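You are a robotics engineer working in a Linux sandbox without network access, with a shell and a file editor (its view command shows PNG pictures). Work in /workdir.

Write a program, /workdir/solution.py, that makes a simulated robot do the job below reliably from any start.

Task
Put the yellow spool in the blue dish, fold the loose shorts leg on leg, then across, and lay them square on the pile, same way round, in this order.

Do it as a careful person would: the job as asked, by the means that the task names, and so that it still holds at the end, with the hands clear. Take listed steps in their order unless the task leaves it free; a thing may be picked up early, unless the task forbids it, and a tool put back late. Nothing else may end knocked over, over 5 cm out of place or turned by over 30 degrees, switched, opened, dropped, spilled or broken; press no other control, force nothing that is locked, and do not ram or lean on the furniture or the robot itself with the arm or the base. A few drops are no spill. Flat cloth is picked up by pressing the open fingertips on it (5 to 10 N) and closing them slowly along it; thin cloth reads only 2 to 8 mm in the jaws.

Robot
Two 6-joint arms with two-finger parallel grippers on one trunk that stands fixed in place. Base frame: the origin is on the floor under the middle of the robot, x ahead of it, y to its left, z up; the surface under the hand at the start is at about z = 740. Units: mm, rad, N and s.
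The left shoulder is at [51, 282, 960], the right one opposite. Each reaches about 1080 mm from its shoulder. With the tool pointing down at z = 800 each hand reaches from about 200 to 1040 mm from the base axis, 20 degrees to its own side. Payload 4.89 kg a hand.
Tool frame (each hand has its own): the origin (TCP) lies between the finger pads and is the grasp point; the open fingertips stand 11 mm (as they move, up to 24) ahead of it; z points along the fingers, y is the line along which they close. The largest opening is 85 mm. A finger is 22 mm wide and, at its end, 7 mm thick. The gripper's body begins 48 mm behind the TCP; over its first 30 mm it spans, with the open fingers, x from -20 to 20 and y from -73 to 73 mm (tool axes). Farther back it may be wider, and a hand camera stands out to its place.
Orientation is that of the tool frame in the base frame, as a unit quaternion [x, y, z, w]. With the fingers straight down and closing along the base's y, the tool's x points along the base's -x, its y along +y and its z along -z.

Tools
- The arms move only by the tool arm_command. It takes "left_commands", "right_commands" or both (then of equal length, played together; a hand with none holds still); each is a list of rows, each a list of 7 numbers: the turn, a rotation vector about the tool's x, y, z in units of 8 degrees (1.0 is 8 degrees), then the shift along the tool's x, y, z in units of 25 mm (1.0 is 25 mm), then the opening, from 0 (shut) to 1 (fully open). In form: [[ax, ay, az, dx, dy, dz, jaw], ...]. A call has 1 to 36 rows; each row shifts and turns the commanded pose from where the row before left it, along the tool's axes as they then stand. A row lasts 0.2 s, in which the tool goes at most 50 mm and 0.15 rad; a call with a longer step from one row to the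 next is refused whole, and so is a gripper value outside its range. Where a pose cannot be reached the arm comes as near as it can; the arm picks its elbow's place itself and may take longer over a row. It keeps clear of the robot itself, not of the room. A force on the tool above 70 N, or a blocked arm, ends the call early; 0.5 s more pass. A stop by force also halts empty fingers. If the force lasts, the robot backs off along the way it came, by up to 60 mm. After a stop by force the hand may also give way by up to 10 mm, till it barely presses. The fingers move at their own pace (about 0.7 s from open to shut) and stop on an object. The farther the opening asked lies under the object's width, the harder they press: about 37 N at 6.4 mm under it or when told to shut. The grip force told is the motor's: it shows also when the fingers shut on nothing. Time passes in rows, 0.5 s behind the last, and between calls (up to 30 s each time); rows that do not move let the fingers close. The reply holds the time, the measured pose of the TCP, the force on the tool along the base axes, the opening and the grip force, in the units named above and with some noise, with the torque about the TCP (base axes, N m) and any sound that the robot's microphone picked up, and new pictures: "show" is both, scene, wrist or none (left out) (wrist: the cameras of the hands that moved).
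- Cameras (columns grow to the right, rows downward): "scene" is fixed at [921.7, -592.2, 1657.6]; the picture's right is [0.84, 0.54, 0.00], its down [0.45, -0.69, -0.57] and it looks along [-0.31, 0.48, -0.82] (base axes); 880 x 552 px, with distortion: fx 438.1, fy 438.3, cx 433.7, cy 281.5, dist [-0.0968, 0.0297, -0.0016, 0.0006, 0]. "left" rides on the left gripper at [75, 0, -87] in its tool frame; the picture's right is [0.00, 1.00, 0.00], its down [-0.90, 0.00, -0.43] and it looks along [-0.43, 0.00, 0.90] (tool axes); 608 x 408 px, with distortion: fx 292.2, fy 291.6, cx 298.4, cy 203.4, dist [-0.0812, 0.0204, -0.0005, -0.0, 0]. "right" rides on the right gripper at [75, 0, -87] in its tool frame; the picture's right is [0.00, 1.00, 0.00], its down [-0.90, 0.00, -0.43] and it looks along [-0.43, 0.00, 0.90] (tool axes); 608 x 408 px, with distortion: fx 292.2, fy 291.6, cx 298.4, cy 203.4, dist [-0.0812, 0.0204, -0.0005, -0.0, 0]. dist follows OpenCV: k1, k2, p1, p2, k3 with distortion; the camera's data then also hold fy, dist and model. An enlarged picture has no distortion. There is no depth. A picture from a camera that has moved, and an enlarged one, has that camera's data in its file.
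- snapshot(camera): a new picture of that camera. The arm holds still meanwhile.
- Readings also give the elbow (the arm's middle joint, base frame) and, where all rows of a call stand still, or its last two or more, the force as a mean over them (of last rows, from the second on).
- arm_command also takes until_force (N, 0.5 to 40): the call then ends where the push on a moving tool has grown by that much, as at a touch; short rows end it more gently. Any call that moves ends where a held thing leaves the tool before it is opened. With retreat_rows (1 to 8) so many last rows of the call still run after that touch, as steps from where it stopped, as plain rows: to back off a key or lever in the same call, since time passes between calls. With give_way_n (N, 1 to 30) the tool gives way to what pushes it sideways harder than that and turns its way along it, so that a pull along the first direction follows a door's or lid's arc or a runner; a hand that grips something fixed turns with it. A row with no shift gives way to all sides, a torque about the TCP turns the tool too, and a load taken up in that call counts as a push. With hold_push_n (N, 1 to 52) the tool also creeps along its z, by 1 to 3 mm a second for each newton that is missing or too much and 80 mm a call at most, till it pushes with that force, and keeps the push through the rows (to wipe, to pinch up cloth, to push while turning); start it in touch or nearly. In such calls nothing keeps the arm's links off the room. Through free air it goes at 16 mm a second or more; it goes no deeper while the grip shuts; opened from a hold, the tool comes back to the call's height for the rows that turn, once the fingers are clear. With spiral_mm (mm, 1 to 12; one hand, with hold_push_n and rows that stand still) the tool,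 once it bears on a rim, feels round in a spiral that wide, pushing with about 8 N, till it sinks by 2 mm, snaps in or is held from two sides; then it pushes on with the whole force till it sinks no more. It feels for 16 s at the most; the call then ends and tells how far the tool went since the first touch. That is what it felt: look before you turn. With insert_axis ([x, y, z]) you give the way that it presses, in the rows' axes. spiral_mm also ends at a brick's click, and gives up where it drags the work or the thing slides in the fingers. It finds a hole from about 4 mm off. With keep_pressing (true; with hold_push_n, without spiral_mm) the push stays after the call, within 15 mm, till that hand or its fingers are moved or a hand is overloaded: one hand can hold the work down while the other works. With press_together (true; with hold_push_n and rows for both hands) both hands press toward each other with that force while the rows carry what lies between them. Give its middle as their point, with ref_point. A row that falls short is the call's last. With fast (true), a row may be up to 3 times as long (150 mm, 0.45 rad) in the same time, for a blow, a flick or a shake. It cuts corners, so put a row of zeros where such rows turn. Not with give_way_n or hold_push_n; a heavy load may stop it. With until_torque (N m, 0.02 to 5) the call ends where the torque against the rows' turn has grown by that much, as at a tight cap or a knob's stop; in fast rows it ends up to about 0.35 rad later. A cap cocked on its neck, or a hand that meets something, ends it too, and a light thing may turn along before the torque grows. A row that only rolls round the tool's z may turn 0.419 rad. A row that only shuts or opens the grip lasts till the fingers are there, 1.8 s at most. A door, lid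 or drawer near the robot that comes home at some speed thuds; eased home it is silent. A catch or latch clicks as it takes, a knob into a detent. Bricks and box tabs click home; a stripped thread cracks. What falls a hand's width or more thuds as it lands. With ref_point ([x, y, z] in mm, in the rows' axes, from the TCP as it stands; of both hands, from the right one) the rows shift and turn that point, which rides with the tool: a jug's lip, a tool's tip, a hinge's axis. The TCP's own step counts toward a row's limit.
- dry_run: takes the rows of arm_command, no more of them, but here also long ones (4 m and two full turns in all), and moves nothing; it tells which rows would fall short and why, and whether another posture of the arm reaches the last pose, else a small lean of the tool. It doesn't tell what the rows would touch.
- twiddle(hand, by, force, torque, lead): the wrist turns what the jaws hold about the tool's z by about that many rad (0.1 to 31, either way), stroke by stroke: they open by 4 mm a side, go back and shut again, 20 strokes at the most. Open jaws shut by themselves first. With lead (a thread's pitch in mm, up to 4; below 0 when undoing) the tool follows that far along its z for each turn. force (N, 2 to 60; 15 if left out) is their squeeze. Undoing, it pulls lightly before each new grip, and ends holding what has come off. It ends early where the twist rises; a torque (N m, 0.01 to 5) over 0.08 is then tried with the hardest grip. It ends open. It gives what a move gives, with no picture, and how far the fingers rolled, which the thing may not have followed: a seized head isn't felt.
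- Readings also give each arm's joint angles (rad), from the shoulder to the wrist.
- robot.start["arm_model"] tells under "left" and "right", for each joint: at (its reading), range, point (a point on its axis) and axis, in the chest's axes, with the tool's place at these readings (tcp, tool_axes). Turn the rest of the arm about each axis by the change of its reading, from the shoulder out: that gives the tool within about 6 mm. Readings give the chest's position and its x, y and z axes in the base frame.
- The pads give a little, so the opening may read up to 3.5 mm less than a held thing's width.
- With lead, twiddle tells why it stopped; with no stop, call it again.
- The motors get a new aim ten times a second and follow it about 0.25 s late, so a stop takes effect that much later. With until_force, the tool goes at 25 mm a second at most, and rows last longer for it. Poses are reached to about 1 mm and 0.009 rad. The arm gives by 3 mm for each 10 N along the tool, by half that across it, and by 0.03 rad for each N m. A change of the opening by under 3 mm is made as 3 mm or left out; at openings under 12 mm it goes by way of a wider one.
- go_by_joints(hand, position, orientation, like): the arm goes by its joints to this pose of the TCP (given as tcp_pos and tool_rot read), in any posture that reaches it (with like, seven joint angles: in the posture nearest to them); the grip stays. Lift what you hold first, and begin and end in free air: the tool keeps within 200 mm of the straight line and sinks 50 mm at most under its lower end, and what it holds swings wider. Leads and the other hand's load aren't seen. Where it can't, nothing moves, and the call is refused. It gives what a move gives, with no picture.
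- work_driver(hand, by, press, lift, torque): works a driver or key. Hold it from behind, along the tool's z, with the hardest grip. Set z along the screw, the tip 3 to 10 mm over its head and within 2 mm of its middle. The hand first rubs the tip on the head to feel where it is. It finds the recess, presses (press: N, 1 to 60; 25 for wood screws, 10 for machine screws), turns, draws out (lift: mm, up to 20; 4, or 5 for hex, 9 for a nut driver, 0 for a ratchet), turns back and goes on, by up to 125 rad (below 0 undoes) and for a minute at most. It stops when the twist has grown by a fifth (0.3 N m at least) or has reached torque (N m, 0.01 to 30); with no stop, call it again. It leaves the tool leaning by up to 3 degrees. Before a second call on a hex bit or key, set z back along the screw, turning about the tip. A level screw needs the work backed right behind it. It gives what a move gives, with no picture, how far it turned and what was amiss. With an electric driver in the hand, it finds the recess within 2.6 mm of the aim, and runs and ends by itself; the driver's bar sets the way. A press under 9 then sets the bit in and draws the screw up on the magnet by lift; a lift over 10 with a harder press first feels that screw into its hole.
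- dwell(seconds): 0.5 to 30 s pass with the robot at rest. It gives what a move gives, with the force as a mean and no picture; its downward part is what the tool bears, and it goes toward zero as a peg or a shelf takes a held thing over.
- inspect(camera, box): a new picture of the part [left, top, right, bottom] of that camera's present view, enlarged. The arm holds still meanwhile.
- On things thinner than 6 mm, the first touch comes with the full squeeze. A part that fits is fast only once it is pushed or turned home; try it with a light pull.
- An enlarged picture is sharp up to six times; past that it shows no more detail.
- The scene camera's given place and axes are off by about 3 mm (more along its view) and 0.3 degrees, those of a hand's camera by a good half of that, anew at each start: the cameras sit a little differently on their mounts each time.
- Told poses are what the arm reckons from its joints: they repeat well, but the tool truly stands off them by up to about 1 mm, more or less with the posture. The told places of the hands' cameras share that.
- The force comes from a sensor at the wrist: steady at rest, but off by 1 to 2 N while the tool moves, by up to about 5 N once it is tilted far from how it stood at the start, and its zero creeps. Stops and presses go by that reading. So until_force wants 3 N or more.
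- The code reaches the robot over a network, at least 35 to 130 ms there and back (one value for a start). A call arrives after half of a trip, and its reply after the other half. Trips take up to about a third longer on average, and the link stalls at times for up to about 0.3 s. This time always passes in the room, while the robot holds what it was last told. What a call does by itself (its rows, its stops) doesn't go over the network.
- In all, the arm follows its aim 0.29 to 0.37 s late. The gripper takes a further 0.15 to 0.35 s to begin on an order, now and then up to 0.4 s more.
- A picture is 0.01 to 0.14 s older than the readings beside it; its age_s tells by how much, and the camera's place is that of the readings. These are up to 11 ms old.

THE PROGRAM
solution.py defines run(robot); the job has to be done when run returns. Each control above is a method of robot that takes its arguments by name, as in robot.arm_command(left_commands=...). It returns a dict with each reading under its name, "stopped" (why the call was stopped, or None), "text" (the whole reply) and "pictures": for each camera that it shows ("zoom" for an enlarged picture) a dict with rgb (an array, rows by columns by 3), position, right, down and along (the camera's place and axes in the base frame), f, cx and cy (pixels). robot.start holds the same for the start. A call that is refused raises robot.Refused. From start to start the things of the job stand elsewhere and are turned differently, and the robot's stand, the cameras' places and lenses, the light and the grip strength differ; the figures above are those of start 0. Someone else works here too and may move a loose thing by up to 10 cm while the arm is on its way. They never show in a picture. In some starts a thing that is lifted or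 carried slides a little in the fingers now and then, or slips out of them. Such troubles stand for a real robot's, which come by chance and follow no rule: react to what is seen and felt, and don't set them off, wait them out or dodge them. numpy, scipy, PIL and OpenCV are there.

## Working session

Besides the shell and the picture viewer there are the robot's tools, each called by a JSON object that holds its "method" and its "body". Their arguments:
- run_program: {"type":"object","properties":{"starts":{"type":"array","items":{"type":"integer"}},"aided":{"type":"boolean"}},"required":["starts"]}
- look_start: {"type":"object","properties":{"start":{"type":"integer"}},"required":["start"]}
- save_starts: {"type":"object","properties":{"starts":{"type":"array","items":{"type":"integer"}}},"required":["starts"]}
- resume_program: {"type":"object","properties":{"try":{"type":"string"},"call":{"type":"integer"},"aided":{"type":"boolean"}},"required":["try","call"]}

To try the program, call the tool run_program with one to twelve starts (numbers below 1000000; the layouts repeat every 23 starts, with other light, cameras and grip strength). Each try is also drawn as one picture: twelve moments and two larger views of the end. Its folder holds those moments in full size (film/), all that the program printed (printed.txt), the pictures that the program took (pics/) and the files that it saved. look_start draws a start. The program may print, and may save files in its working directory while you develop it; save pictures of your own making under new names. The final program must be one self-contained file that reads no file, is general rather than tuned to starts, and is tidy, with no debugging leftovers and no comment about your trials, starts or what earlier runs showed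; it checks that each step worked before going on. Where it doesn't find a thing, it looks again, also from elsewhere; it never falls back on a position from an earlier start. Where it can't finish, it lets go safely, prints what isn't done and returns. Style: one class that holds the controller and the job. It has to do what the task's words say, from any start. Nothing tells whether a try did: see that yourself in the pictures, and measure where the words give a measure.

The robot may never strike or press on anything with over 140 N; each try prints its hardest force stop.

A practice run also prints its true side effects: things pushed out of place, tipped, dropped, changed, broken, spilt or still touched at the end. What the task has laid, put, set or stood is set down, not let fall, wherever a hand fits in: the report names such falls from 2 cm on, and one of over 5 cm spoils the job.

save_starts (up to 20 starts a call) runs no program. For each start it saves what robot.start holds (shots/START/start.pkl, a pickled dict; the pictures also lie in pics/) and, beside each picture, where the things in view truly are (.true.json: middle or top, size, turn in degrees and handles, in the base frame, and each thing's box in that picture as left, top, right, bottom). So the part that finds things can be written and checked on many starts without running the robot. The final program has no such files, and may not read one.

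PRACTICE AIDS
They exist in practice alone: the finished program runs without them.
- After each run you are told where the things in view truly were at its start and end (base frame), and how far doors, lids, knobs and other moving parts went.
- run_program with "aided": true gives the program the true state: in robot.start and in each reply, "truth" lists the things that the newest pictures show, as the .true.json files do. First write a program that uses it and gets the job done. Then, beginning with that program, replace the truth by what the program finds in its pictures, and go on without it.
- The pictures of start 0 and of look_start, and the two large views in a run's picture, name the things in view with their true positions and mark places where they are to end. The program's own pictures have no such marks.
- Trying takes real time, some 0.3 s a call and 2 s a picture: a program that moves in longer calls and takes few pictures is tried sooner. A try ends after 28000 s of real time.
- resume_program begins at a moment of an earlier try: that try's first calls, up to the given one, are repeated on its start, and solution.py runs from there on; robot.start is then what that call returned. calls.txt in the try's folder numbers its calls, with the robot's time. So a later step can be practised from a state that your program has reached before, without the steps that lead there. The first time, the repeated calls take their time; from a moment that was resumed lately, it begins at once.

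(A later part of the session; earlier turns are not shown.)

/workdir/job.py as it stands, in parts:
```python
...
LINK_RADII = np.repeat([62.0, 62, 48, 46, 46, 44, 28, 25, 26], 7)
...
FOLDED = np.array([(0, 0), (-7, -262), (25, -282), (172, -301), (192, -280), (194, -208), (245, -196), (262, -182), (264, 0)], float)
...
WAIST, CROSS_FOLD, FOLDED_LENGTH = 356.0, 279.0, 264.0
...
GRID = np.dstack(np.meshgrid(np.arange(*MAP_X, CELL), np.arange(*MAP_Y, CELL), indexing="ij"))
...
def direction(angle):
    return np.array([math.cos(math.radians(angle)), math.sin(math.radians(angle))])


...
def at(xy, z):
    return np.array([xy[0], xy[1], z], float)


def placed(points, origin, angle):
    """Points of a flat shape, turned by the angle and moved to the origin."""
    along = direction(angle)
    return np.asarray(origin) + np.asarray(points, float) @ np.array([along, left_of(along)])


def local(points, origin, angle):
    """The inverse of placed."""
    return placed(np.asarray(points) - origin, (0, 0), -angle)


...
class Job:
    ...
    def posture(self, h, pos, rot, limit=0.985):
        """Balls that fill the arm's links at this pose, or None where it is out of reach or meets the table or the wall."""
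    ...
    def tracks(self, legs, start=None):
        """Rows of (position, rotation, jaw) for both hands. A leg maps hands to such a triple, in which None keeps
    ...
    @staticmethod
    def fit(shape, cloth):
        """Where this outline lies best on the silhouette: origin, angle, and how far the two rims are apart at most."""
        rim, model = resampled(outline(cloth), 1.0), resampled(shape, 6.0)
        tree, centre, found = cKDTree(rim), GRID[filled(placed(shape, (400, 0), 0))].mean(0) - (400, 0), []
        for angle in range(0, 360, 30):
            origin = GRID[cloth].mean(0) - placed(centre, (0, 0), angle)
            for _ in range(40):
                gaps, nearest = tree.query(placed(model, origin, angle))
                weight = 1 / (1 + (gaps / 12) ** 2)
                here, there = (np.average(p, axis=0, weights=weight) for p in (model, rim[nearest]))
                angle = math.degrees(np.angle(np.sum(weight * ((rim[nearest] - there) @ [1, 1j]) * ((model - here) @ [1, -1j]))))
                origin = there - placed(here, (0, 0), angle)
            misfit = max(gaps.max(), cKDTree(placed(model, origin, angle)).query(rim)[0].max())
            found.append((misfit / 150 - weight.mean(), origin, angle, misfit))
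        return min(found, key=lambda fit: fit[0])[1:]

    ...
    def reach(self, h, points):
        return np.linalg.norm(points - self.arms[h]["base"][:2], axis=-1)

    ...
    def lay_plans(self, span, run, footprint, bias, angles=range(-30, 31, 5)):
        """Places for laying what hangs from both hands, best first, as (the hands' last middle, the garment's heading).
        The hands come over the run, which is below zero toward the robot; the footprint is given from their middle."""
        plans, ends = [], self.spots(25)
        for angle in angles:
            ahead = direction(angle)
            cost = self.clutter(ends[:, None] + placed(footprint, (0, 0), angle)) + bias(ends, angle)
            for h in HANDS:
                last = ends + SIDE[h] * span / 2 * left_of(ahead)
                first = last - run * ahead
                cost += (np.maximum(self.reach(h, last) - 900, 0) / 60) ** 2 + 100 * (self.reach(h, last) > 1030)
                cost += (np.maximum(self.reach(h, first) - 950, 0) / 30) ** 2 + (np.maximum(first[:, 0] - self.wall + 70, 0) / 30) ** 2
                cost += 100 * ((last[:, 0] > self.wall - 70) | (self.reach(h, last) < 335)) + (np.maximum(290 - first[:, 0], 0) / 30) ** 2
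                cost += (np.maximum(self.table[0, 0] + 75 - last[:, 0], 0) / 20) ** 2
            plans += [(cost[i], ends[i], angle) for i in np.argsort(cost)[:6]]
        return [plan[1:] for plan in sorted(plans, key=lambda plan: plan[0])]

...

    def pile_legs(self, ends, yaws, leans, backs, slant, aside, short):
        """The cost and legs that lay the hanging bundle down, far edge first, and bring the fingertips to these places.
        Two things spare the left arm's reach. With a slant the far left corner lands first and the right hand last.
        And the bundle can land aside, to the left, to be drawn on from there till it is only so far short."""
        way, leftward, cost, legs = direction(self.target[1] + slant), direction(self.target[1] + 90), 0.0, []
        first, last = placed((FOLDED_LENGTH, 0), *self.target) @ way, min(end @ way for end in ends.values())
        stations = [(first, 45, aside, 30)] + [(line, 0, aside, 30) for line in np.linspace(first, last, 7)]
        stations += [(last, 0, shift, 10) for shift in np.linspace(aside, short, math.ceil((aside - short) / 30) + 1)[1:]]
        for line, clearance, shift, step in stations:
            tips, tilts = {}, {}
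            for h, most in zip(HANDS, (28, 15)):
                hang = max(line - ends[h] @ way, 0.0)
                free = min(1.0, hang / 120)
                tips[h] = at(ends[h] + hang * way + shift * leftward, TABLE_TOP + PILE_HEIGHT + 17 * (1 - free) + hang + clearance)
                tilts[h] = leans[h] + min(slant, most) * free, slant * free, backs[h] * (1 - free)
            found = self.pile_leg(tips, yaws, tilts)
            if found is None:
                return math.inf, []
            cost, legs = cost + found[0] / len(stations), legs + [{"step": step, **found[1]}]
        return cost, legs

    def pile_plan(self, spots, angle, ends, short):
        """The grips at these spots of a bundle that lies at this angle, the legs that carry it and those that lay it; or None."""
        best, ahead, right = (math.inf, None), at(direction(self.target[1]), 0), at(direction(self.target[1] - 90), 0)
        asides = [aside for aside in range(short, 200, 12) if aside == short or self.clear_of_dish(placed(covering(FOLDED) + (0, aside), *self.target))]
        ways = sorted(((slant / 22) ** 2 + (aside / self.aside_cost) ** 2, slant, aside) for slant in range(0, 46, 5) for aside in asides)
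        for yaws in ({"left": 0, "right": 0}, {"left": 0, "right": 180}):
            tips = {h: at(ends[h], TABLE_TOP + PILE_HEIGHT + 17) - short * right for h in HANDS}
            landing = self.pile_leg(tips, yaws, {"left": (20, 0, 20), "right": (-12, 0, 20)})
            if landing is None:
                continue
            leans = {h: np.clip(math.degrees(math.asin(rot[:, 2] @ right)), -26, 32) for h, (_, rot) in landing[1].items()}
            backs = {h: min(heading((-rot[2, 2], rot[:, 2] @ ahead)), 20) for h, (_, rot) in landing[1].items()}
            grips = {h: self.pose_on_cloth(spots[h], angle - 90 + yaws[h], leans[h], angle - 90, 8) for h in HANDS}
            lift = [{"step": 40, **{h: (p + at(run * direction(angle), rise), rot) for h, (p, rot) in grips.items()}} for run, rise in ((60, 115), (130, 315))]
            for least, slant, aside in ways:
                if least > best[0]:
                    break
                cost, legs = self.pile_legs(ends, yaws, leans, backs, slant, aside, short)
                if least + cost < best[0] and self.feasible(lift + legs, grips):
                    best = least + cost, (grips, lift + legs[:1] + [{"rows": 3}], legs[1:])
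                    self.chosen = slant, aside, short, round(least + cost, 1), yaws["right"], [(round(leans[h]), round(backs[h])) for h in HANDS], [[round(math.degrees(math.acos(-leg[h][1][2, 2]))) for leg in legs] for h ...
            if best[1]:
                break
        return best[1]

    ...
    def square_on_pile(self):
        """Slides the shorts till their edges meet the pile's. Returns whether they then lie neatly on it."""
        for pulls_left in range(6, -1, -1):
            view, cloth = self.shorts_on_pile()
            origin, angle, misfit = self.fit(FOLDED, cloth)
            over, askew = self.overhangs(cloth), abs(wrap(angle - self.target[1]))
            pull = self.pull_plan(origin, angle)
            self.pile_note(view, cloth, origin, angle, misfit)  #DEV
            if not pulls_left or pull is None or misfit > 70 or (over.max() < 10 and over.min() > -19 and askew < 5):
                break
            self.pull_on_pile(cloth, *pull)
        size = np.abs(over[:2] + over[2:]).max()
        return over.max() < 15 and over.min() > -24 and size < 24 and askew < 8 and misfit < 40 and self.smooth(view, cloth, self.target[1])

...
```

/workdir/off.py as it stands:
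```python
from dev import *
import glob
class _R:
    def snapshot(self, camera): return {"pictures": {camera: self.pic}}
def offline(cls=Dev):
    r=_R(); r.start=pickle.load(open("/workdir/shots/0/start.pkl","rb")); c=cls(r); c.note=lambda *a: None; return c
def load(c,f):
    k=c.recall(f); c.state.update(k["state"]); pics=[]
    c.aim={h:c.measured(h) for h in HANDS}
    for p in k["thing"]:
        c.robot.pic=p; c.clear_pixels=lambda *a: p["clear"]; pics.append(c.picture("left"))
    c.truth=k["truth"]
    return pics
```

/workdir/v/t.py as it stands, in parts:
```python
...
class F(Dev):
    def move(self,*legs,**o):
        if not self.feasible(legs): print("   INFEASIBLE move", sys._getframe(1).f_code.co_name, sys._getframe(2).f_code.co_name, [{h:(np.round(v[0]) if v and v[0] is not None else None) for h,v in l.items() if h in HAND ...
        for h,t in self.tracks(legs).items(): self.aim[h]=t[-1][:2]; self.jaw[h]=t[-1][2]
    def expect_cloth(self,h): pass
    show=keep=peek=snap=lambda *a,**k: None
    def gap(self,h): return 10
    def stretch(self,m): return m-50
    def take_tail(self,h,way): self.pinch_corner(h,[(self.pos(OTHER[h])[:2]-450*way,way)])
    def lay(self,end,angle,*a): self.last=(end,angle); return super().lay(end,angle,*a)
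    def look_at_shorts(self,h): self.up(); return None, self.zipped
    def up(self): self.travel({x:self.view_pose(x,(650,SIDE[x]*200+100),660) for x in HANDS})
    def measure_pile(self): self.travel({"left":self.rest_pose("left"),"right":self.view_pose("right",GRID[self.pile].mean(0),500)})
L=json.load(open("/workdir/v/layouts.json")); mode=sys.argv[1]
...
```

View /workdir/v/s.jpg

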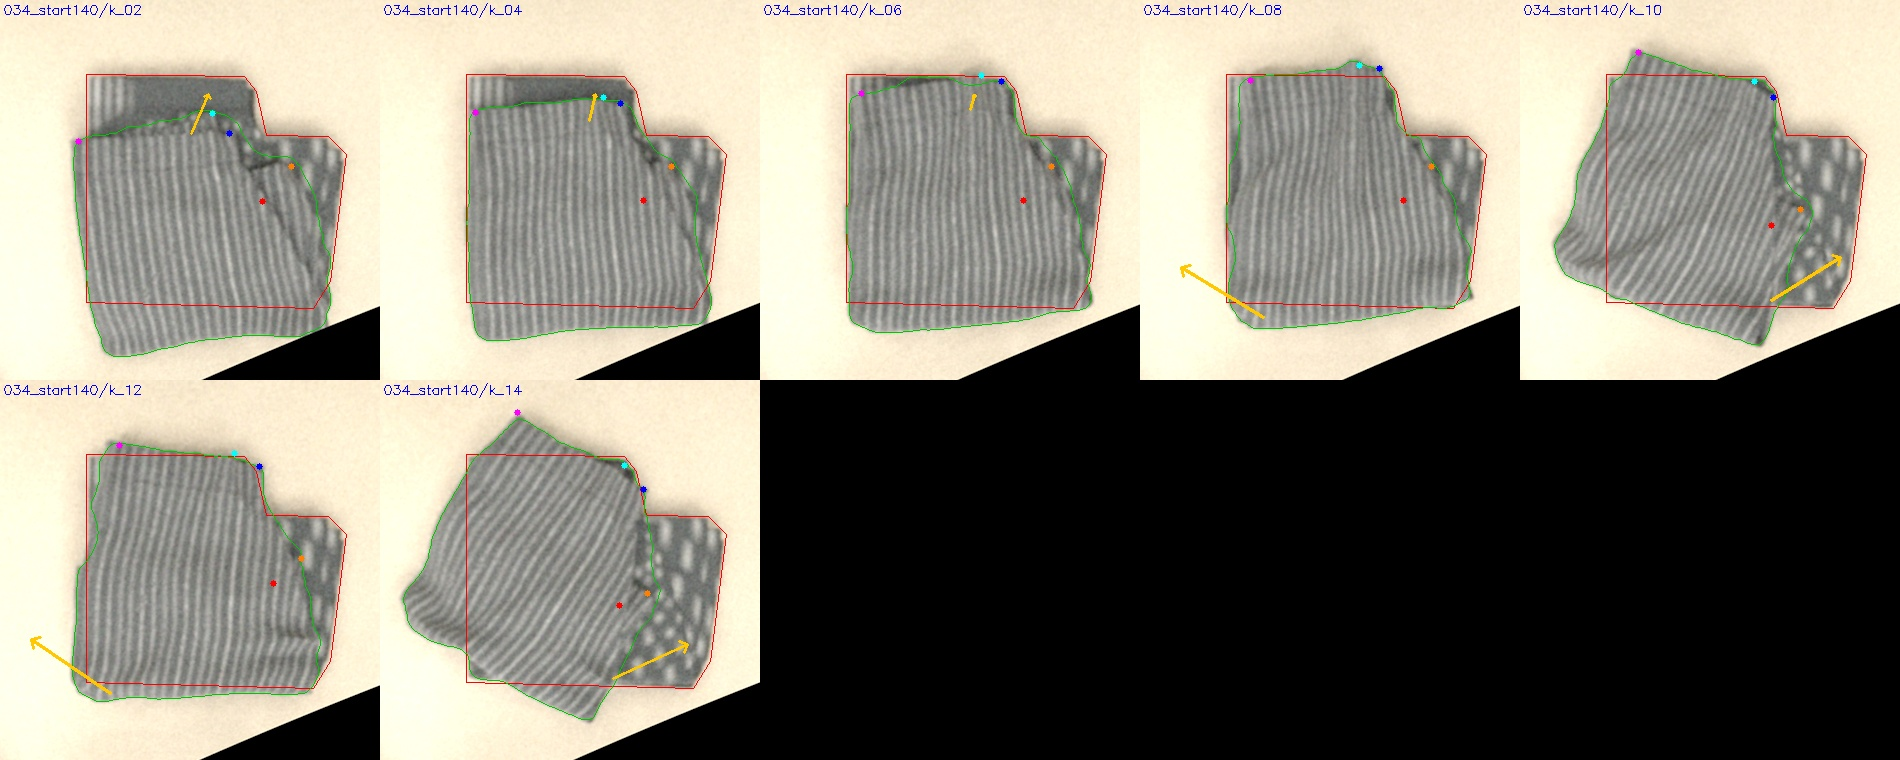

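```bash
cd /workdir; python3 v/sum.py runs/028_start* 2>/dev/null | grep -E "PILE|on pile|pull" | sed -e 's/.*\(runs[^ ]*\).*PILE/\1 PILE/' | cut -c1-230; grep -h "pile plan" runs/028_start94/log.txt | cut -c1-200
```

```text
runs/028_start103 PILE 0 (3.3, 39, 0, [(28, 20), (-12, 20)], [[ 
     on pile A(-8,1) B(-1,-2) H(-9,-21) W(8,1) C(9,22) near/right [ 3. 17.] far/left [-3. -0.] area 66932.0 | true [[219, -229], [219, -251], [267, -170], [233, -168], [250, -14]] 812.0 
     pull 1 [257. -26.] 45 [ 9. 22.] 
     on pile A(-9,-0) B(-31,1) H(-10,-20) W(6,-1) C(8,-9) near/right [10. 17.] far/left [15. 11.] area 68760.0 | true [[221, -230], [221, -251], [285, -149], [257, -134], [259, 11]] 811.0 
     pull 1 [  31. -269.] -135 [-31.   1.] 
     on pile A(-6,-0) B(3,-2) H(4,-4) W(9,1) C(18,3) near/right [1. 6.] far/left [-4.  4.] area 69516.0 | true [[196, -255], [188, -277], [263, -180], [229, -171], [256, -30]] 807.0 
     pull 1 [248.  -7.] 45 [18.  3.] 
     on pile A(-17,1) B(-7,-1) H(-4,-9) W(-5,-8) C(-2,5) near/right [6. 6.] far/left [19.  9.] area 72416.0 | true [[196, -255], [188, -277], [278, -176], [250, -161], [282, -20]] 812.0 flaps 24.0
runs/028_start109 PILE 0 (5.5, 48, 0, [(28, 20), (-12, 20)], [[ 
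     on pile A(-6,-2) B(-7,-1) H(-6,-31) W(8,-5) C(16,-4) near/right [-1. 14.] far/left [-5.  6.] area 67740.0 | true [[165, -199], [202, -219], [249, -154], [252, -176], [243, 5]] 809.0 
     pull 1 [ 188. -257.] -50 [ -6. -31.] 
     on pile A(-28,11) B(-13,12) H(6,3) W(14,42) C(2,44) near/right [2. 3.] far/left [  6. -11.] area 66688.0 | true [[168, -233], [206, -263], [256, -207], [252, -233], [269, -56]] 816.0 
     pull 1 [264. -48.] 45 [ 2. 44.] 
     on pile A(-18,6) B(-28,8) H(-31,-21) W(-19,-13) C(0,2) near/right [7. 3.] far/left [25.  0.] area 70704.0 | true [[168, -233], [207, -262], [272, -175], [289, -171], [267, -2]] 811.0 
     pull 1 [ 18. -10.] 135 [-18.   6.] 
     on pile A(0,15) B(-14,5) H(-15,-23) W(10,-24) C(39,-20) near/right [-5.  6.] far/left [-0. 20.] area 68496.0 | true [[168, -232], [205, -256], [250, -151], [262, -143], [229, 21]] 810.0 
     pull 1 [ 254. -158.] -40 [ 10. -24.] 
     on pile A(-7,6) B(-15,5) H(-12,-21) W(-5,-1) C(12,4) near/right [4. 7.] far/left [ 8. -3.] area 68684.0 | true [[168, -232], [206, -257], [255, -176], [275, -184], [263, -18]] 814.0 flaps 0.0
runs/028_start114 PILE 30 (3.5, 36, 0, [(32, 20), (-12, 20)], [ 
     on pile A(-2,-3) B(2,-5) H(19,-25) W(9,-6) C(17,-1) near/right [ 0. 12.] far/left [-6. 20.] area 69448.0 | true [[212, -202], [191, -236], [259, -155], [238, -163], [231, 20]] 815.0 
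     pull 1 [ 163. -263.] -50 [ 19. -25.] 
     on pile A(-3,8) B(-3,2) H(2,3) W(6,-5) C(17,-2) near/right [4. 4.] far/left [1. 5.] area 70348.0 | true [[218, -215], [203, -260], [271, -168], [249, -180], [238, 3]] 813.0 flaps 0.0
runs/028_start117 PILE 35 (7.6, 51, 0, [(28, 20), (-12, 20)], [ 
     on pile A(14,1) B(4,-8) H(12,-73) W(25,-25) C(49,-23) near/right [-12.  23.] far/left [-18.  23.] area 62564.0 | true [[179, -160], [215, -188], [247, -118], [233, -159], [218, 16]] 814.0 
     pull 2 [ 170. -215.] -50 [  9. -54.] 
     on pile A(13,5) B(4,-8) H(24,-42) W(26,10) C(27,14) near/right [-9. 19.] far/left [-11.  13.] area 64688.0 | true [[177, -162], [216, -206], [253, -131], [227, -212], [229, -40]] 811.0 
     pull 2 [ 158. -246.] -50 [ 24. -42.] 
     on pile A(13,10) B(4,-6) H(12,-38) W(29,13) C(17,-1) near/right [-7. 18.] far/left [-11.  12.] area 66284.0 | true [[177, -162], [216, -206], [253, -131], [225, -224], [232, -51]] 813.0 
     pull 2 [ 170. -250.] -50 [ 12. -38.] 
     on pile A(10,13) B(4,-6) H(-4,-34) W(33,31) C(28,4) near/right [-3. 14.] far/left [-11.  12.] area 67228.0 | true [[177, -162], [216, -207], [253, -131], [231, -231], [234, -60]] 817.0 
     pull 2 [ 186. -254.] -50 [ -4. -34.] 
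     on pile A(4,6) B(2,3) H(-5,-28) W(29,13) C(29,8) near/right [-1. 12.] far/left [-9. 12.] area 68504.0 | true [[177, -162], [215, -208], [253, -132], [227, -243], [235, -70]] 820.0 
     pull 2 [237. -12.] 45 [29.  8.] 
     on pile A(2,5) B(-1,0) H(-8,-34) W(22,12) C(9,33) near/right [ 1. 12.] far/left [-3. 12.] area 69516.0 | true [[177, -162], [215, -208], [258, -133], [229, -240], [252, -64]] 814.0 
     pull 2 [257. -37.] 45 [ 9. 33.] 
     on pile A(2,11) B(2,-5) H(-5,-41) W(20,28) C(11,12) near/right [ 1. 17.] far/left [-3. 12.] area 68712.0 | true [[177, -162], [220, -202], [258, -133], [246, -218], [259, -37]] 811.0 
     pull 2 [ 187. -247.] -50 [ -5. -41.] 
     on pile A(-4,2) B(1,-3) H(-9,-32) W(25,33) C(10,15) near/right [ 2. 12.] far/left [-3. 12.] area 70784.0 | true [[177, -162], [216, -209], [258, -133], [240, -238], [256, -61]] 818.0 flaps 196.0
runs/028_start132 PILE 0 (5.5, 48, 0, [(28, 20), (-12, 20)], [[ 
     on pile A(-8,3) B(-10,1) H(31,-39) W(9,-3) C(13,1) near/right [ 5. 16.] far/left [-5.  4.] area 62628.0 | true [[178, -208], [170, -191], [246, -172], [214, -171], [251, -10]] 822.0 
     pull 2 [ 151. -249.] -50 [ 31. -39.] 
     on pile A(-9,2) B(-10,1) H(26,-40) W(11,-0) C(14,4) near/right [ 3. 16.] far/left [-5. -2.] area 63048.0 | true [[182, -206], [172, -191], [250, -173], [215, -172], [252, -12]] 817.0 
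     pull 2 [ 156. -248.] -50 [ 26. -40.] 
     on pile A(-7,4) B(-17,3) H(-2,-38) W(20,11) C(10,25) near/right [ 9. 14.] far/left [-4. -3.] area 60616.0 | true [[183, -205], [172, -191], [261, -199], [217, -173], [254, -28]] 820.0 
     pull 2 [ 184. -250.] -50 [ -2. -38.] 
     on pile A(-25,12) B(-10,3) H(-3,-32) W(20,31) C(12,41) near/right [10. 12.] far/left [-5. -4.] area 61156.0 | true [[184, -206], [173, -190], [251, -220], [217, -174], [257, -46]] 823.0 
     pull 2 [254. -45.] 45 [12. 41.] 
     on pile A(-8,3) B(-23,6) H(12,-42) W(15,-8) C(19,3) near/right [ 7. 14.] far/left [ 3. -3.] area 61328.0 | true [[184, -206], [173, -190], [267, -184], [218, -174], [266, -14]] 814.0 
     pull 2 [ 170. -246.] -50 [ 12. -42.] 
     on pile A(-23,12) B(-19,5) H(-5,-35) W(3,14) C(2,30) near/right [14. 12.] far/left [ 3. -4.] area 60568.0 | true [[184, -206], [173, -190], [268, -205], [218, -175], [266, -29]] 819.0 
     pull 2 [ 23. -16.] 135 [-23.  12.] 
     on pile A(-11,6) B(-19,5) H(16,-41) W(10,-4) C(21,15) near/right [ 8. 13.] far/left [ 1. -4.] area 62208.0 | true [[184, -206], [173, -190], [256, -196], [218, -175], [266, -27]] 813.0 
     pull 2 [ 166. -247.] -50 [ 16. -41.] 
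     on pile A(-7,5) B(-17,5) H(-4,-35) W(10,21) C(7,26) near/right [ 9. 13.] far/left [ 2. -4.] area 62192.0 | true [[185, -206], [172, -191], [260, -211], [218, -175], [267, -36]] 816.0 flaps 0.0
runs/028_start137 PILE 30 (3.5, 36, 0, [(32, 20), (-12, 20)], [ 
     on pile A(8,-1) B(4,-6) H(-9,-33) W(8,-31) C(16,-0) near/right [-9. 13.] far/left [-5. 24.] area 70216.0 | true [[194, -205], [217, -232], [254, -146], [235, -146], [222, 35]] 807.0 
     pull 2 [ 256. -151.] -40 [  8. -31.] 
     on pile A(12,2) B(3,-3) H(-4,-29) W(16,-11) C(16,0) near/right [-9. 12.] far/left [-7. 13.] area 70656.0 | true [[194, -205], [217, -233], [254, -147], [239, -172], [232, 17]] 810.0 
     pull 2 [ 248. -171.] -40 [ 16. -11.] 
     on pile A(10,2) B(3,-4) H(-9,-30) W(9,-7) C(18,-2) near/right [-6. 12.] far/left [-6. 11.] area 69592.0 | true [[195, -206], [218, -233], [255, -147], [245, -173], [234, 16]] 809.0 
     pull 2 [ 191. -258.] -50 [ -9. -30.] 
     on pile A(3,2) B(2,-3) H(2,3) W(9,-1) C(17,-1) near/right [1. 2.] far/left [-5. -0.] area 70184.0 | true [[196, -207], [206, -267], [256, -166], [243, -191], [244, -3]] 807.0 flaps 0.0
runs/028_start71 PILE 35 (7.6, 51, 0, [(28, 20), (-12, 20)], [ 
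     on pile A(2,-3) B(5,-12) H(22,-65) W(19,-24) C(32,-13) near/right [-4. 31.] far/left [-18.  17.] area 59776.0 | true [[168, -200], [201, -184], [186, -156], [234, -158], [240, 16]] 821.0 
     pull 0 [ 160. -223.] -50 [ 18. -52.] 
     on pile A(-5,17) B(-15,3) H(-3,-17) W(30,38) C(10,52) near/right [ 6. 11.] far/left [ -3. -18.] area 61304.0 | true [[176, -209], [205, -243], [195, -207], [236, -228], [258, -58]] 827.0 
     pull 0 [256. -56.] 45 [10. 52.] 
     on pile A(-9,4) B(-35,8) H(-5,-16) W(9,1) C(-1,5) near/right [ 9. 10.] far/left [ 6. -3.] area 65692.0 | true [[175, -208], [215, -240], [227, -171], [274, -168], [275, -8]] 820.0 
     pull 0 [  35. -276.] -135 [-35.   8.] 
     on pile A(-5,24) B(-4,1) H(3,-19) W(10,8) C(22,24) near/right [ 2. 16.] far/left [-3. -3.] area 63028.0 | true [[164, -221], [183, -263], [218, -184], [251, -197], [268, -30]] 823.0 
     pull 0 [244. -28.] 45 [22. 24.] 
     on pile A(-25,3) B(-18,2) H(-8,-17) W(10,2) C(-17,4) near/right [21.  9.] far/left [23. -3.] area 65040.0 | true [[165, -220], [197, -257], [232, -165], [279, -155], [291, -7]] 826.0 
     pull 0 [25. -7.] 135 [-25.   3.] 
     on pile A(-10,4) B(-4,-3) H(-4,-15) W(9,1) C(1,-5) near/right [ 6. 14.] far/left [5. 6.] area 67460.0 | true [[164, -221], [194, -256], [232, -165], [276, -154], [266, 6]] 820.0 flaps 52.0
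runs/028_start79 PILE 25 (1.2, 15, 0, [(32, -8), (-12, 20)], [ 
     on pile A(-4,2) B(-0,-6) H(-1,-7) W(10,-13) C(15,1) near/right [ 0. 10.] far/left [-5.  8.] area 69240.0 | true [[212, -227], [216, -265], [258, -160], [227, -174], [236, 9]] 806.0 
     pull 0 [ 254. -169.] -40 [ 10. -13.] 
     on pile A(-5,-0) B(-15,2) H(-12,-15) W(8,-3) C(12,4) near/right [ 4. 11.] far/left [-5. -0.] area 67972.0 | true [[212, -227], [217, -264], [266, -174], [248, -178], [255, -7]] 811.0 flaps 0.0
runs/028_start91 PILE 20 (3.5, 36, 0, [(32, 20), (-12, 20)], [ 
     on pile A(2,12) B(2,-4) H(-7,-22) W(8,-3) C(30,-7) near/right [-0. 14.] far/left [-5.  8.] area 66748.0 | true [[206, -223], [223, -248], [259, -158], [239, -174], [237, 5]] 810.0 
     pull 0 [236.   3.] 45 [30. -7.] 
     on pile A(-10,-4) B(-13,3) H(-8,-23) W(6,-3) C(7,4) near/right [ 5. 14.] far/left [6. 6.] area 68040.0 | true [[206, -224], [223, -249], [279, -162], [264, -162], [271, -1]] 812.0 flaps 4.0
runs/028_start94 PILE 35 (7.6, 51, 0, [(28, 20), (-12, 20)], [ 
     on pile A(8,2) B(4,-9) H(-6,-79) W(47,10) C(52,-27) near/right [-7. 22.] far/left [-26.  29.] area 59796.0 | true [[153, -188], [209, -189], [210, -139], [228, -158], [217, 28]] 821.0 
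     pull 1 [ 188. -209.] -50 [ -4. -55.] 
     on pile A(-8,14) B(1,1) H(-6,-25) W(7,1) C(10,42) near/right [ 3. 18.] far/left [-3. -3.] area 64176.0 | true [[154, -204], [205, -259], [222, -199], [227, -237], [256, -61]] 816.0 
     pull 1 [256. -46.] 45 [10. 42.] 
     on pile A(-13,-5) B(-10,0) H(-10,-29) W(-2,-15) C(5,-5) near/right [ 9. 19.] far/left [7. 9.] area 67148.0 | true [[153, -203], [208, -257], [254, -153], [273, -173], [264, -3]] 819.0 
     pull 1 [ 192. -259.] -50 [-10. -29.] 
     on pile A(-8,-0) B(-13,-1) H(-11,-18) W(-2,-9) C(5,4) near/right [ 9. 19.] far/left [6. 4.] area 66820.0 | true [[153, -204], [196, -269], [255, -158], [274, -189], [261, -19]] 817.0 flaps 0.0
[ 2693  291.4] pile plan 35 (7.6, 51, 0, [(28, 20), (-12, 20)], [[67, 67, 61, 60, 54, 54, 54, 54], [3, 3, 3, 3, 3, 4, 11, 23]]) (array([ 580.5, -510.5]), -22.591617842721327) {'left': array([ 601.6, -
```

```bash
cd /workdir; python3 - <<'E'
s=open('job.py').read()
a=s.index("    def pile_legs(self"); b=s.index("            tips, tilts = {}, {}")
s=s[:a]+'''    def pile_legs(self, ends, yaws, leans, backs, slant, aside, short):
        """The cost and legs that lay the hanging bundle down, far edge first, and bring the fingertips to these places.
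        Two things spare the left arm's reach. With a slant the far left corner lands first and the right hand last.
        And the bundle can land aside, to the left and nearer, to be drawn on from there till it is only so far short."""
        way, cost, legs = direction(self.target[1] + slant), 0.0, []
        landed, drawn = placed([(0.4 * (short - aside), aside), (0, short)], (0, 0), self.target[1])
        lines = np.linspace(placed((FOLDED_LENGTH, 0), *self.target) @ way, min(end @ way for end in ends.values()), 7)
        stations = [(lines[0], clearance, landed - 0.25 * aside * way, 30) for clearance in (45, 0)] + [(line, 0, landed, 30) for line in lines[1:]]
        stations += [(lines[-1], 0, shift, 10) for shift in np.linspace(landed, drawn, math.ceil((aside - short) / 30) + 1)[1:]]
        for line, clearance, shift, step in stations:
'''+s[b:]
s=s.replace("tips[h] = at(ends[h] + hang * way + shift * leftward,","tips[h] = at(ends[h] + hang * way + shift,")
s=s.replace("for slant in range(0, 46, 5) for aside in asides)","for slant in range(0, 45, 4) for aside in asides)")
s=s.replace("ways = sorted(((slant / 22) ** 2 + (aside","ways = sorted(((slant / 22) ** 3 + (aside")
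s=s.replace("range(short, 200, 12)","range(short, 130, 10)")
s=s.replace('''    def fit(shape, cloth):
        """Where this outline lies best on the silhouette: origin, angle, and how far the two rims are apart at most."""''','''    def fit(shape, cloth, angles=range(0, 360, 30)):
        """Where this outline lies best on the silhouette, sought from these angles: origin, angle, and how far the two rims are apart at most."""''')
s=s.replace("        for angle in range(0, 360, 30):\n            origin = GRID","        for angle in angles:\n            origin = GRID")
s=s.replace("            origin, angle, misfit = self.fit(FOLDED, cloth)\n            over,","            origin, angle, misfit = self.fit(FOLDED, cloth, [self.target[1]])\n            over,")
open('job.py','w').write(s)
E
for X in 60 100; do echo X=$X; X=$X python3 v/t.py pile 2 17 22 10 7 11 14 6 4| grep -E "pile plan|ERR|INF|  t " | cut -c1-120 | paste - -; done
```

```text
X=60
     pile plan (36, 110, 30, 8.7, 0, [(32, 20), (-12, 20)], [[71, 71, 60, 55, 44, 37, 37, 37, 37, 45, 55], [3, 3, 3, 3, 	  t 1.4
     pile plan (28, 100, 0, 5.6, 0, [(28, 20), (-12, 20)], [[72, 72, 56, 54, 44, 34, 34, 34, 34, 34, 41, 43], [21, 16, 1	  t 1.6
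     pile plan (36, 30, 30, 5.1, 0, [(32, 20), (-12, 20)], [[60, 60, 60, 55, 52, 51, 51, 51], [11, 11, 3, 3, 3, 3, 10, 2	  t 0.4
     pile plan (12, 30, 30, 1.0, 0, [(32, -8), (-12, 20)], [[60, 52, 52, 44, 49, 44, 49, 49], [0, 0, 0, 0, 0, 4, 14, 13]	  t 28.1
     pile plan (20, 50, 20, 1.7, 0, [(32, 20), (-12, 20)], [[68, 60, 52, 52, 46, 40, 37, 37, 51], [3, 3, 3, 3, 3, 3, 12,	  t 0.8
     pile plan (28, 60, 0, 3.4, 0, [(28, 20), (-12, 20)], [[72, 63, 56, 54, 44, 34, 34, 34, 34, 34], [3, 3, 3, 3, 3, 3, 	  t 1.0
     pile plan (20, 30, 0, 1.3, 0, [(20, 20), (-12, 20)], [[62, 54, 48, 40, 34, 29, 28, 28, 28], [3, 3, 3, 3, 3, 3, 12, 	  t 1.2
     pile plan (16, 20, 0, 0.7, 0, [(20, 20), (-12, 20)], [[49, 52, 44, 36, 33, 29, 28, 28, 28], [3, 3, 3, 3, 3, 4, 12, 	  t 1.4
     pile plan (12, 10, 0, 0.3, 0, [(20, 20), (-12, 20)], [[40, 40, 32, 32, 30, 28, 28, 28, 28], [8, 0, 0, 0, 0, 4, 14, 	  t 0.9
X=100
     pile plan (36, 120, 30, 6.3, 0, [(32, 20), (-12, 20)], [[69, 69, 60, 55, 44, 37, 37, 37, 37, 45, 55], [3, 3, 3, 3, 	  t 1.3
     pile plan (24, 120, 0, 3.5, 0, [(28, 20), (-12, 20)], [[67, 67, 59, 51, 43, 35, 34, 34, 34, 34, 34, 43], [15, 15, 3	  t 1.3
     pile plan (36, 30, 30, 4.9, 0, [(32, 20), (-12, 20)], [[60, 60, 60, 55, 52, 51, 51, 51], [11, 11, 3, 3, 3, 3, 10, 2	  t 0.4
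     pile plan (12, 30, 30, 0.8, 0, [(32, -8), (-12, 20)], [[60, 52, 52, 44, 49, 44, 49, 49], [0, 0, 0, 0, 0, 4, 14, 13]	  t 28.4
     pile plan (16, 70, 20, 1.2, 0, [(32, 20), (-12, 20)], [[64, 53, 48, 48, 44, 40, 37, 37, 37, 51], [3, 3, 3, 3, 3, 4,	  t 1.4
     pile plan (28, 70, 0, 2.7, 0, [(28, 20), (-12, 20)], [[63, 63, 56, 54, 44, 34, 34, 34, 34, 34, 34], [3, 3, 3, 3, 3,	  t 0.8
     pile plan (16, 60, 0, 1.0, 0, [(20, 20), (-12, 20)], [[57, 49, 44, 36, 33, 29, 28, 28, 28, 28], [3, 3, 3, 3, 3, 4, 	  t 1.2
     pile plan (12, 40, 0, 0.6, 0, [(20, 20), (-12, 20)], [[52, 45, 40, 32, 30, 28, 28, 28, 28, 28], [0, 0, 0, 0, 0, 4, 	  t 2.2
     pile plan (12, 10, 0, 0.3, 0, [(20, 20), (-12, 20)], [[40, 40, 32, 32, 30, 28, 28, 28, 28], [8, 0, 0, 0, 0, 4, 14, 	  t 1.2
```

```bash
cd /workdir; python3 - <<'E'
s=open('job.py').read()
s=s.replace("ways = sorted(((slant / 22) ** 3 + (aside / self.aside_cost) ** 2, slant, aside)","ways = sorted(((slant / 22) ** 3 + (aside / self.aside_cost) ** 2 + (aside > short), slant, aside)")
open('job.py','w').write(s)
t=open('v/t.py').read()
if "DISH" not in t:
    t=t.replace("        for h,t in self.tracks(legs).items(): self.aim","""        for h,t in self.tracks(legs).items():
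            worst=(99,)
            for p,rot,_ in t:
                b=self.posture(h,p,rot,2)
                if b is None: continue
                q=np.abs(local(b[:,:2],*self.dish)); d=np.linalg.norm(np.c_[np.maximum(q-(55,45),0),np.maximum(b[:,2]-762,0)],axis=1)
                d=np.minimum(d,np.linalg.norm(np.c_[np.maximum(q-(35,35),0),np.maximum(b[:,2]-780,0)],axis=1))-LINK_RADII
                worst=min(worst,(round(d.min()),int(d.argmin())//7,np.round(p).tolist()))
            if worst[0]<25: print("   DISH",h,worst,sys._getframe(1).f_code.co_name)
        for h,t in self.tracks(legs).items(): self.aim""")
open('v/t.py','w').write(t)
E
X=60 python3 v/t.py pile 2 17 22 8 7 11 14 6 15 19 | grep -E "pile plan|ERR|INF|DISH|^[0-9]" | cut -c1-120; grep -i dish runs/029_start155/log.txt | cut -c1-150
```

```text
2 [[248.0, -950.0], [1006.0, 600.0]]
     pile plan (36, 110, 30, 9.7, 0, [(32, 20), (-12, 20)], [[71, 71, 60, 55, 44, 37, 37, 37, 37, 45, 55], [3, 3, 3, 3, 
   DISH left (8, 4, [604.0, -500.0, 800.0]) lay_on_pile
   DISH left (8, 4, [604.0, -500.0, 800.0]) lay_on_pile
17 [[444.0, -950.0], [1202.0, 646.0]]
   DISH right (-25, 7, [712.0, -86.0, 766.0]) gather
   DISH right (-25, 7, [712.0, -86.0, 766.0]) gather
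   DISH right (-24, 7, [712.0, -86.0, 781.0]) gather
     pile plan (28, 100, 0, 6.6, 0, [(28, 20), (-12, 20)], [[72, 72, 56, 54, 44, 34, 34, 34, 34, 34, 41, 43], [21, 16, 1
22 [[348.0, -950.0], [1106.0, 600.0]]
     pile plan (36, 30, 30, 5.1, 0, [(32, 20), (-12, 20)], [[60, 60, 60, 55, 52, 51, 51, 51], [11, 11, 3, 3, 3, 3, 10, 2
8 [[296.0, -950.0], [1054.0, 652.0]]
   DISH right (6, 7, [564.0, -86.0, 766.0]) gather
   DISH right (6, 7, [564.0, -86.0, 766.0]) gather
   DISH right (11, 7, [564.0, -86.0, 781.0]) gather
     pile plan (12, 0, 0, 0.4, 0, [(20, 20), (-12, 20)], [[48, 37, 32, 32, 30, 28, 28, 28], [0, 0, 0, 0, 0, 4, 14, 23]])
7 [[394.0, -950.0], [1152.0, 404.0]]
     pile plan (28, 20, 20, 2.5, 0, [(32, 20), (-12, 20)], [[60, 60, 60, 58, 48, 51, 51, 51], [3, 3, 3, 3, 3, 3, 11, 23]
11 [[246.0, -950.0], [1004.0, 648.0]]
     pile plan (28, 60, 0, 4.4, 0, [(28, 20), (-12, 20)], [[72, 63, 56, 54, 44, 34, 34, 34, 34, 34], [3, 3, 3, 3, 3, 3, 
14 [[346.0, -950.0], [1104.0, 648.0]]
     pile plan (24, 0, 0, 2.0, 0, [(20, 20), (-12, 20)], [[67, 66, 52, 43, 36, 29, 28, 28], [3, 3, 3, 3, 3, 3, 11, 23]])
6 [[296.0, -950.0], [1054.0, 598.0]]
     pile plan (20, 0, 0, 1.0, 0, [(20, 20), (-12, 20)], [[56, 56, 48, 40, 34, 29, 28, 28], [3, 3, 3, 3, 3, 3, 12, 23]])
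15 [[196.0, -950.0], [954.0, 648.0]]
     pile plan (16, 0, 0, 0.5, 0, [(20, 6), (-12, 20)], [[42, 44, 36, 36, 31, 25, 21, 21], [3, 3, 3, 3, 3, 4, 12, 23]]) 
19 [[296.0, -950.0], [1054.0, 648.0]]
     pile plan (16, 0, 0, 0.9, 0, [(20, 20), (-12, 20)], [[57, 57, 44, 36, 33, 29, 28, 28], [3, 3, 3, 3, 3, 4, 12, 23]])
[   16    9.6] spool (array([ 704.4, -243.2]), 83.86704770220967) dish (array([ 729.8, -118.1]), 171.95835876464844)
[   30   18.2] over dish 1190 725 0
[   43   26.4] spool (array([ 731.4, -118.3]), 82.26930731138172) dish (array([ 729.7, -118. ]), 172.01475524902344)
[ 3013  308.4] spool (array([ 740.9, -123.2]), 85.27199117616208) dish (array([ 728.4, -122.8]), 175.3031997680664)
```

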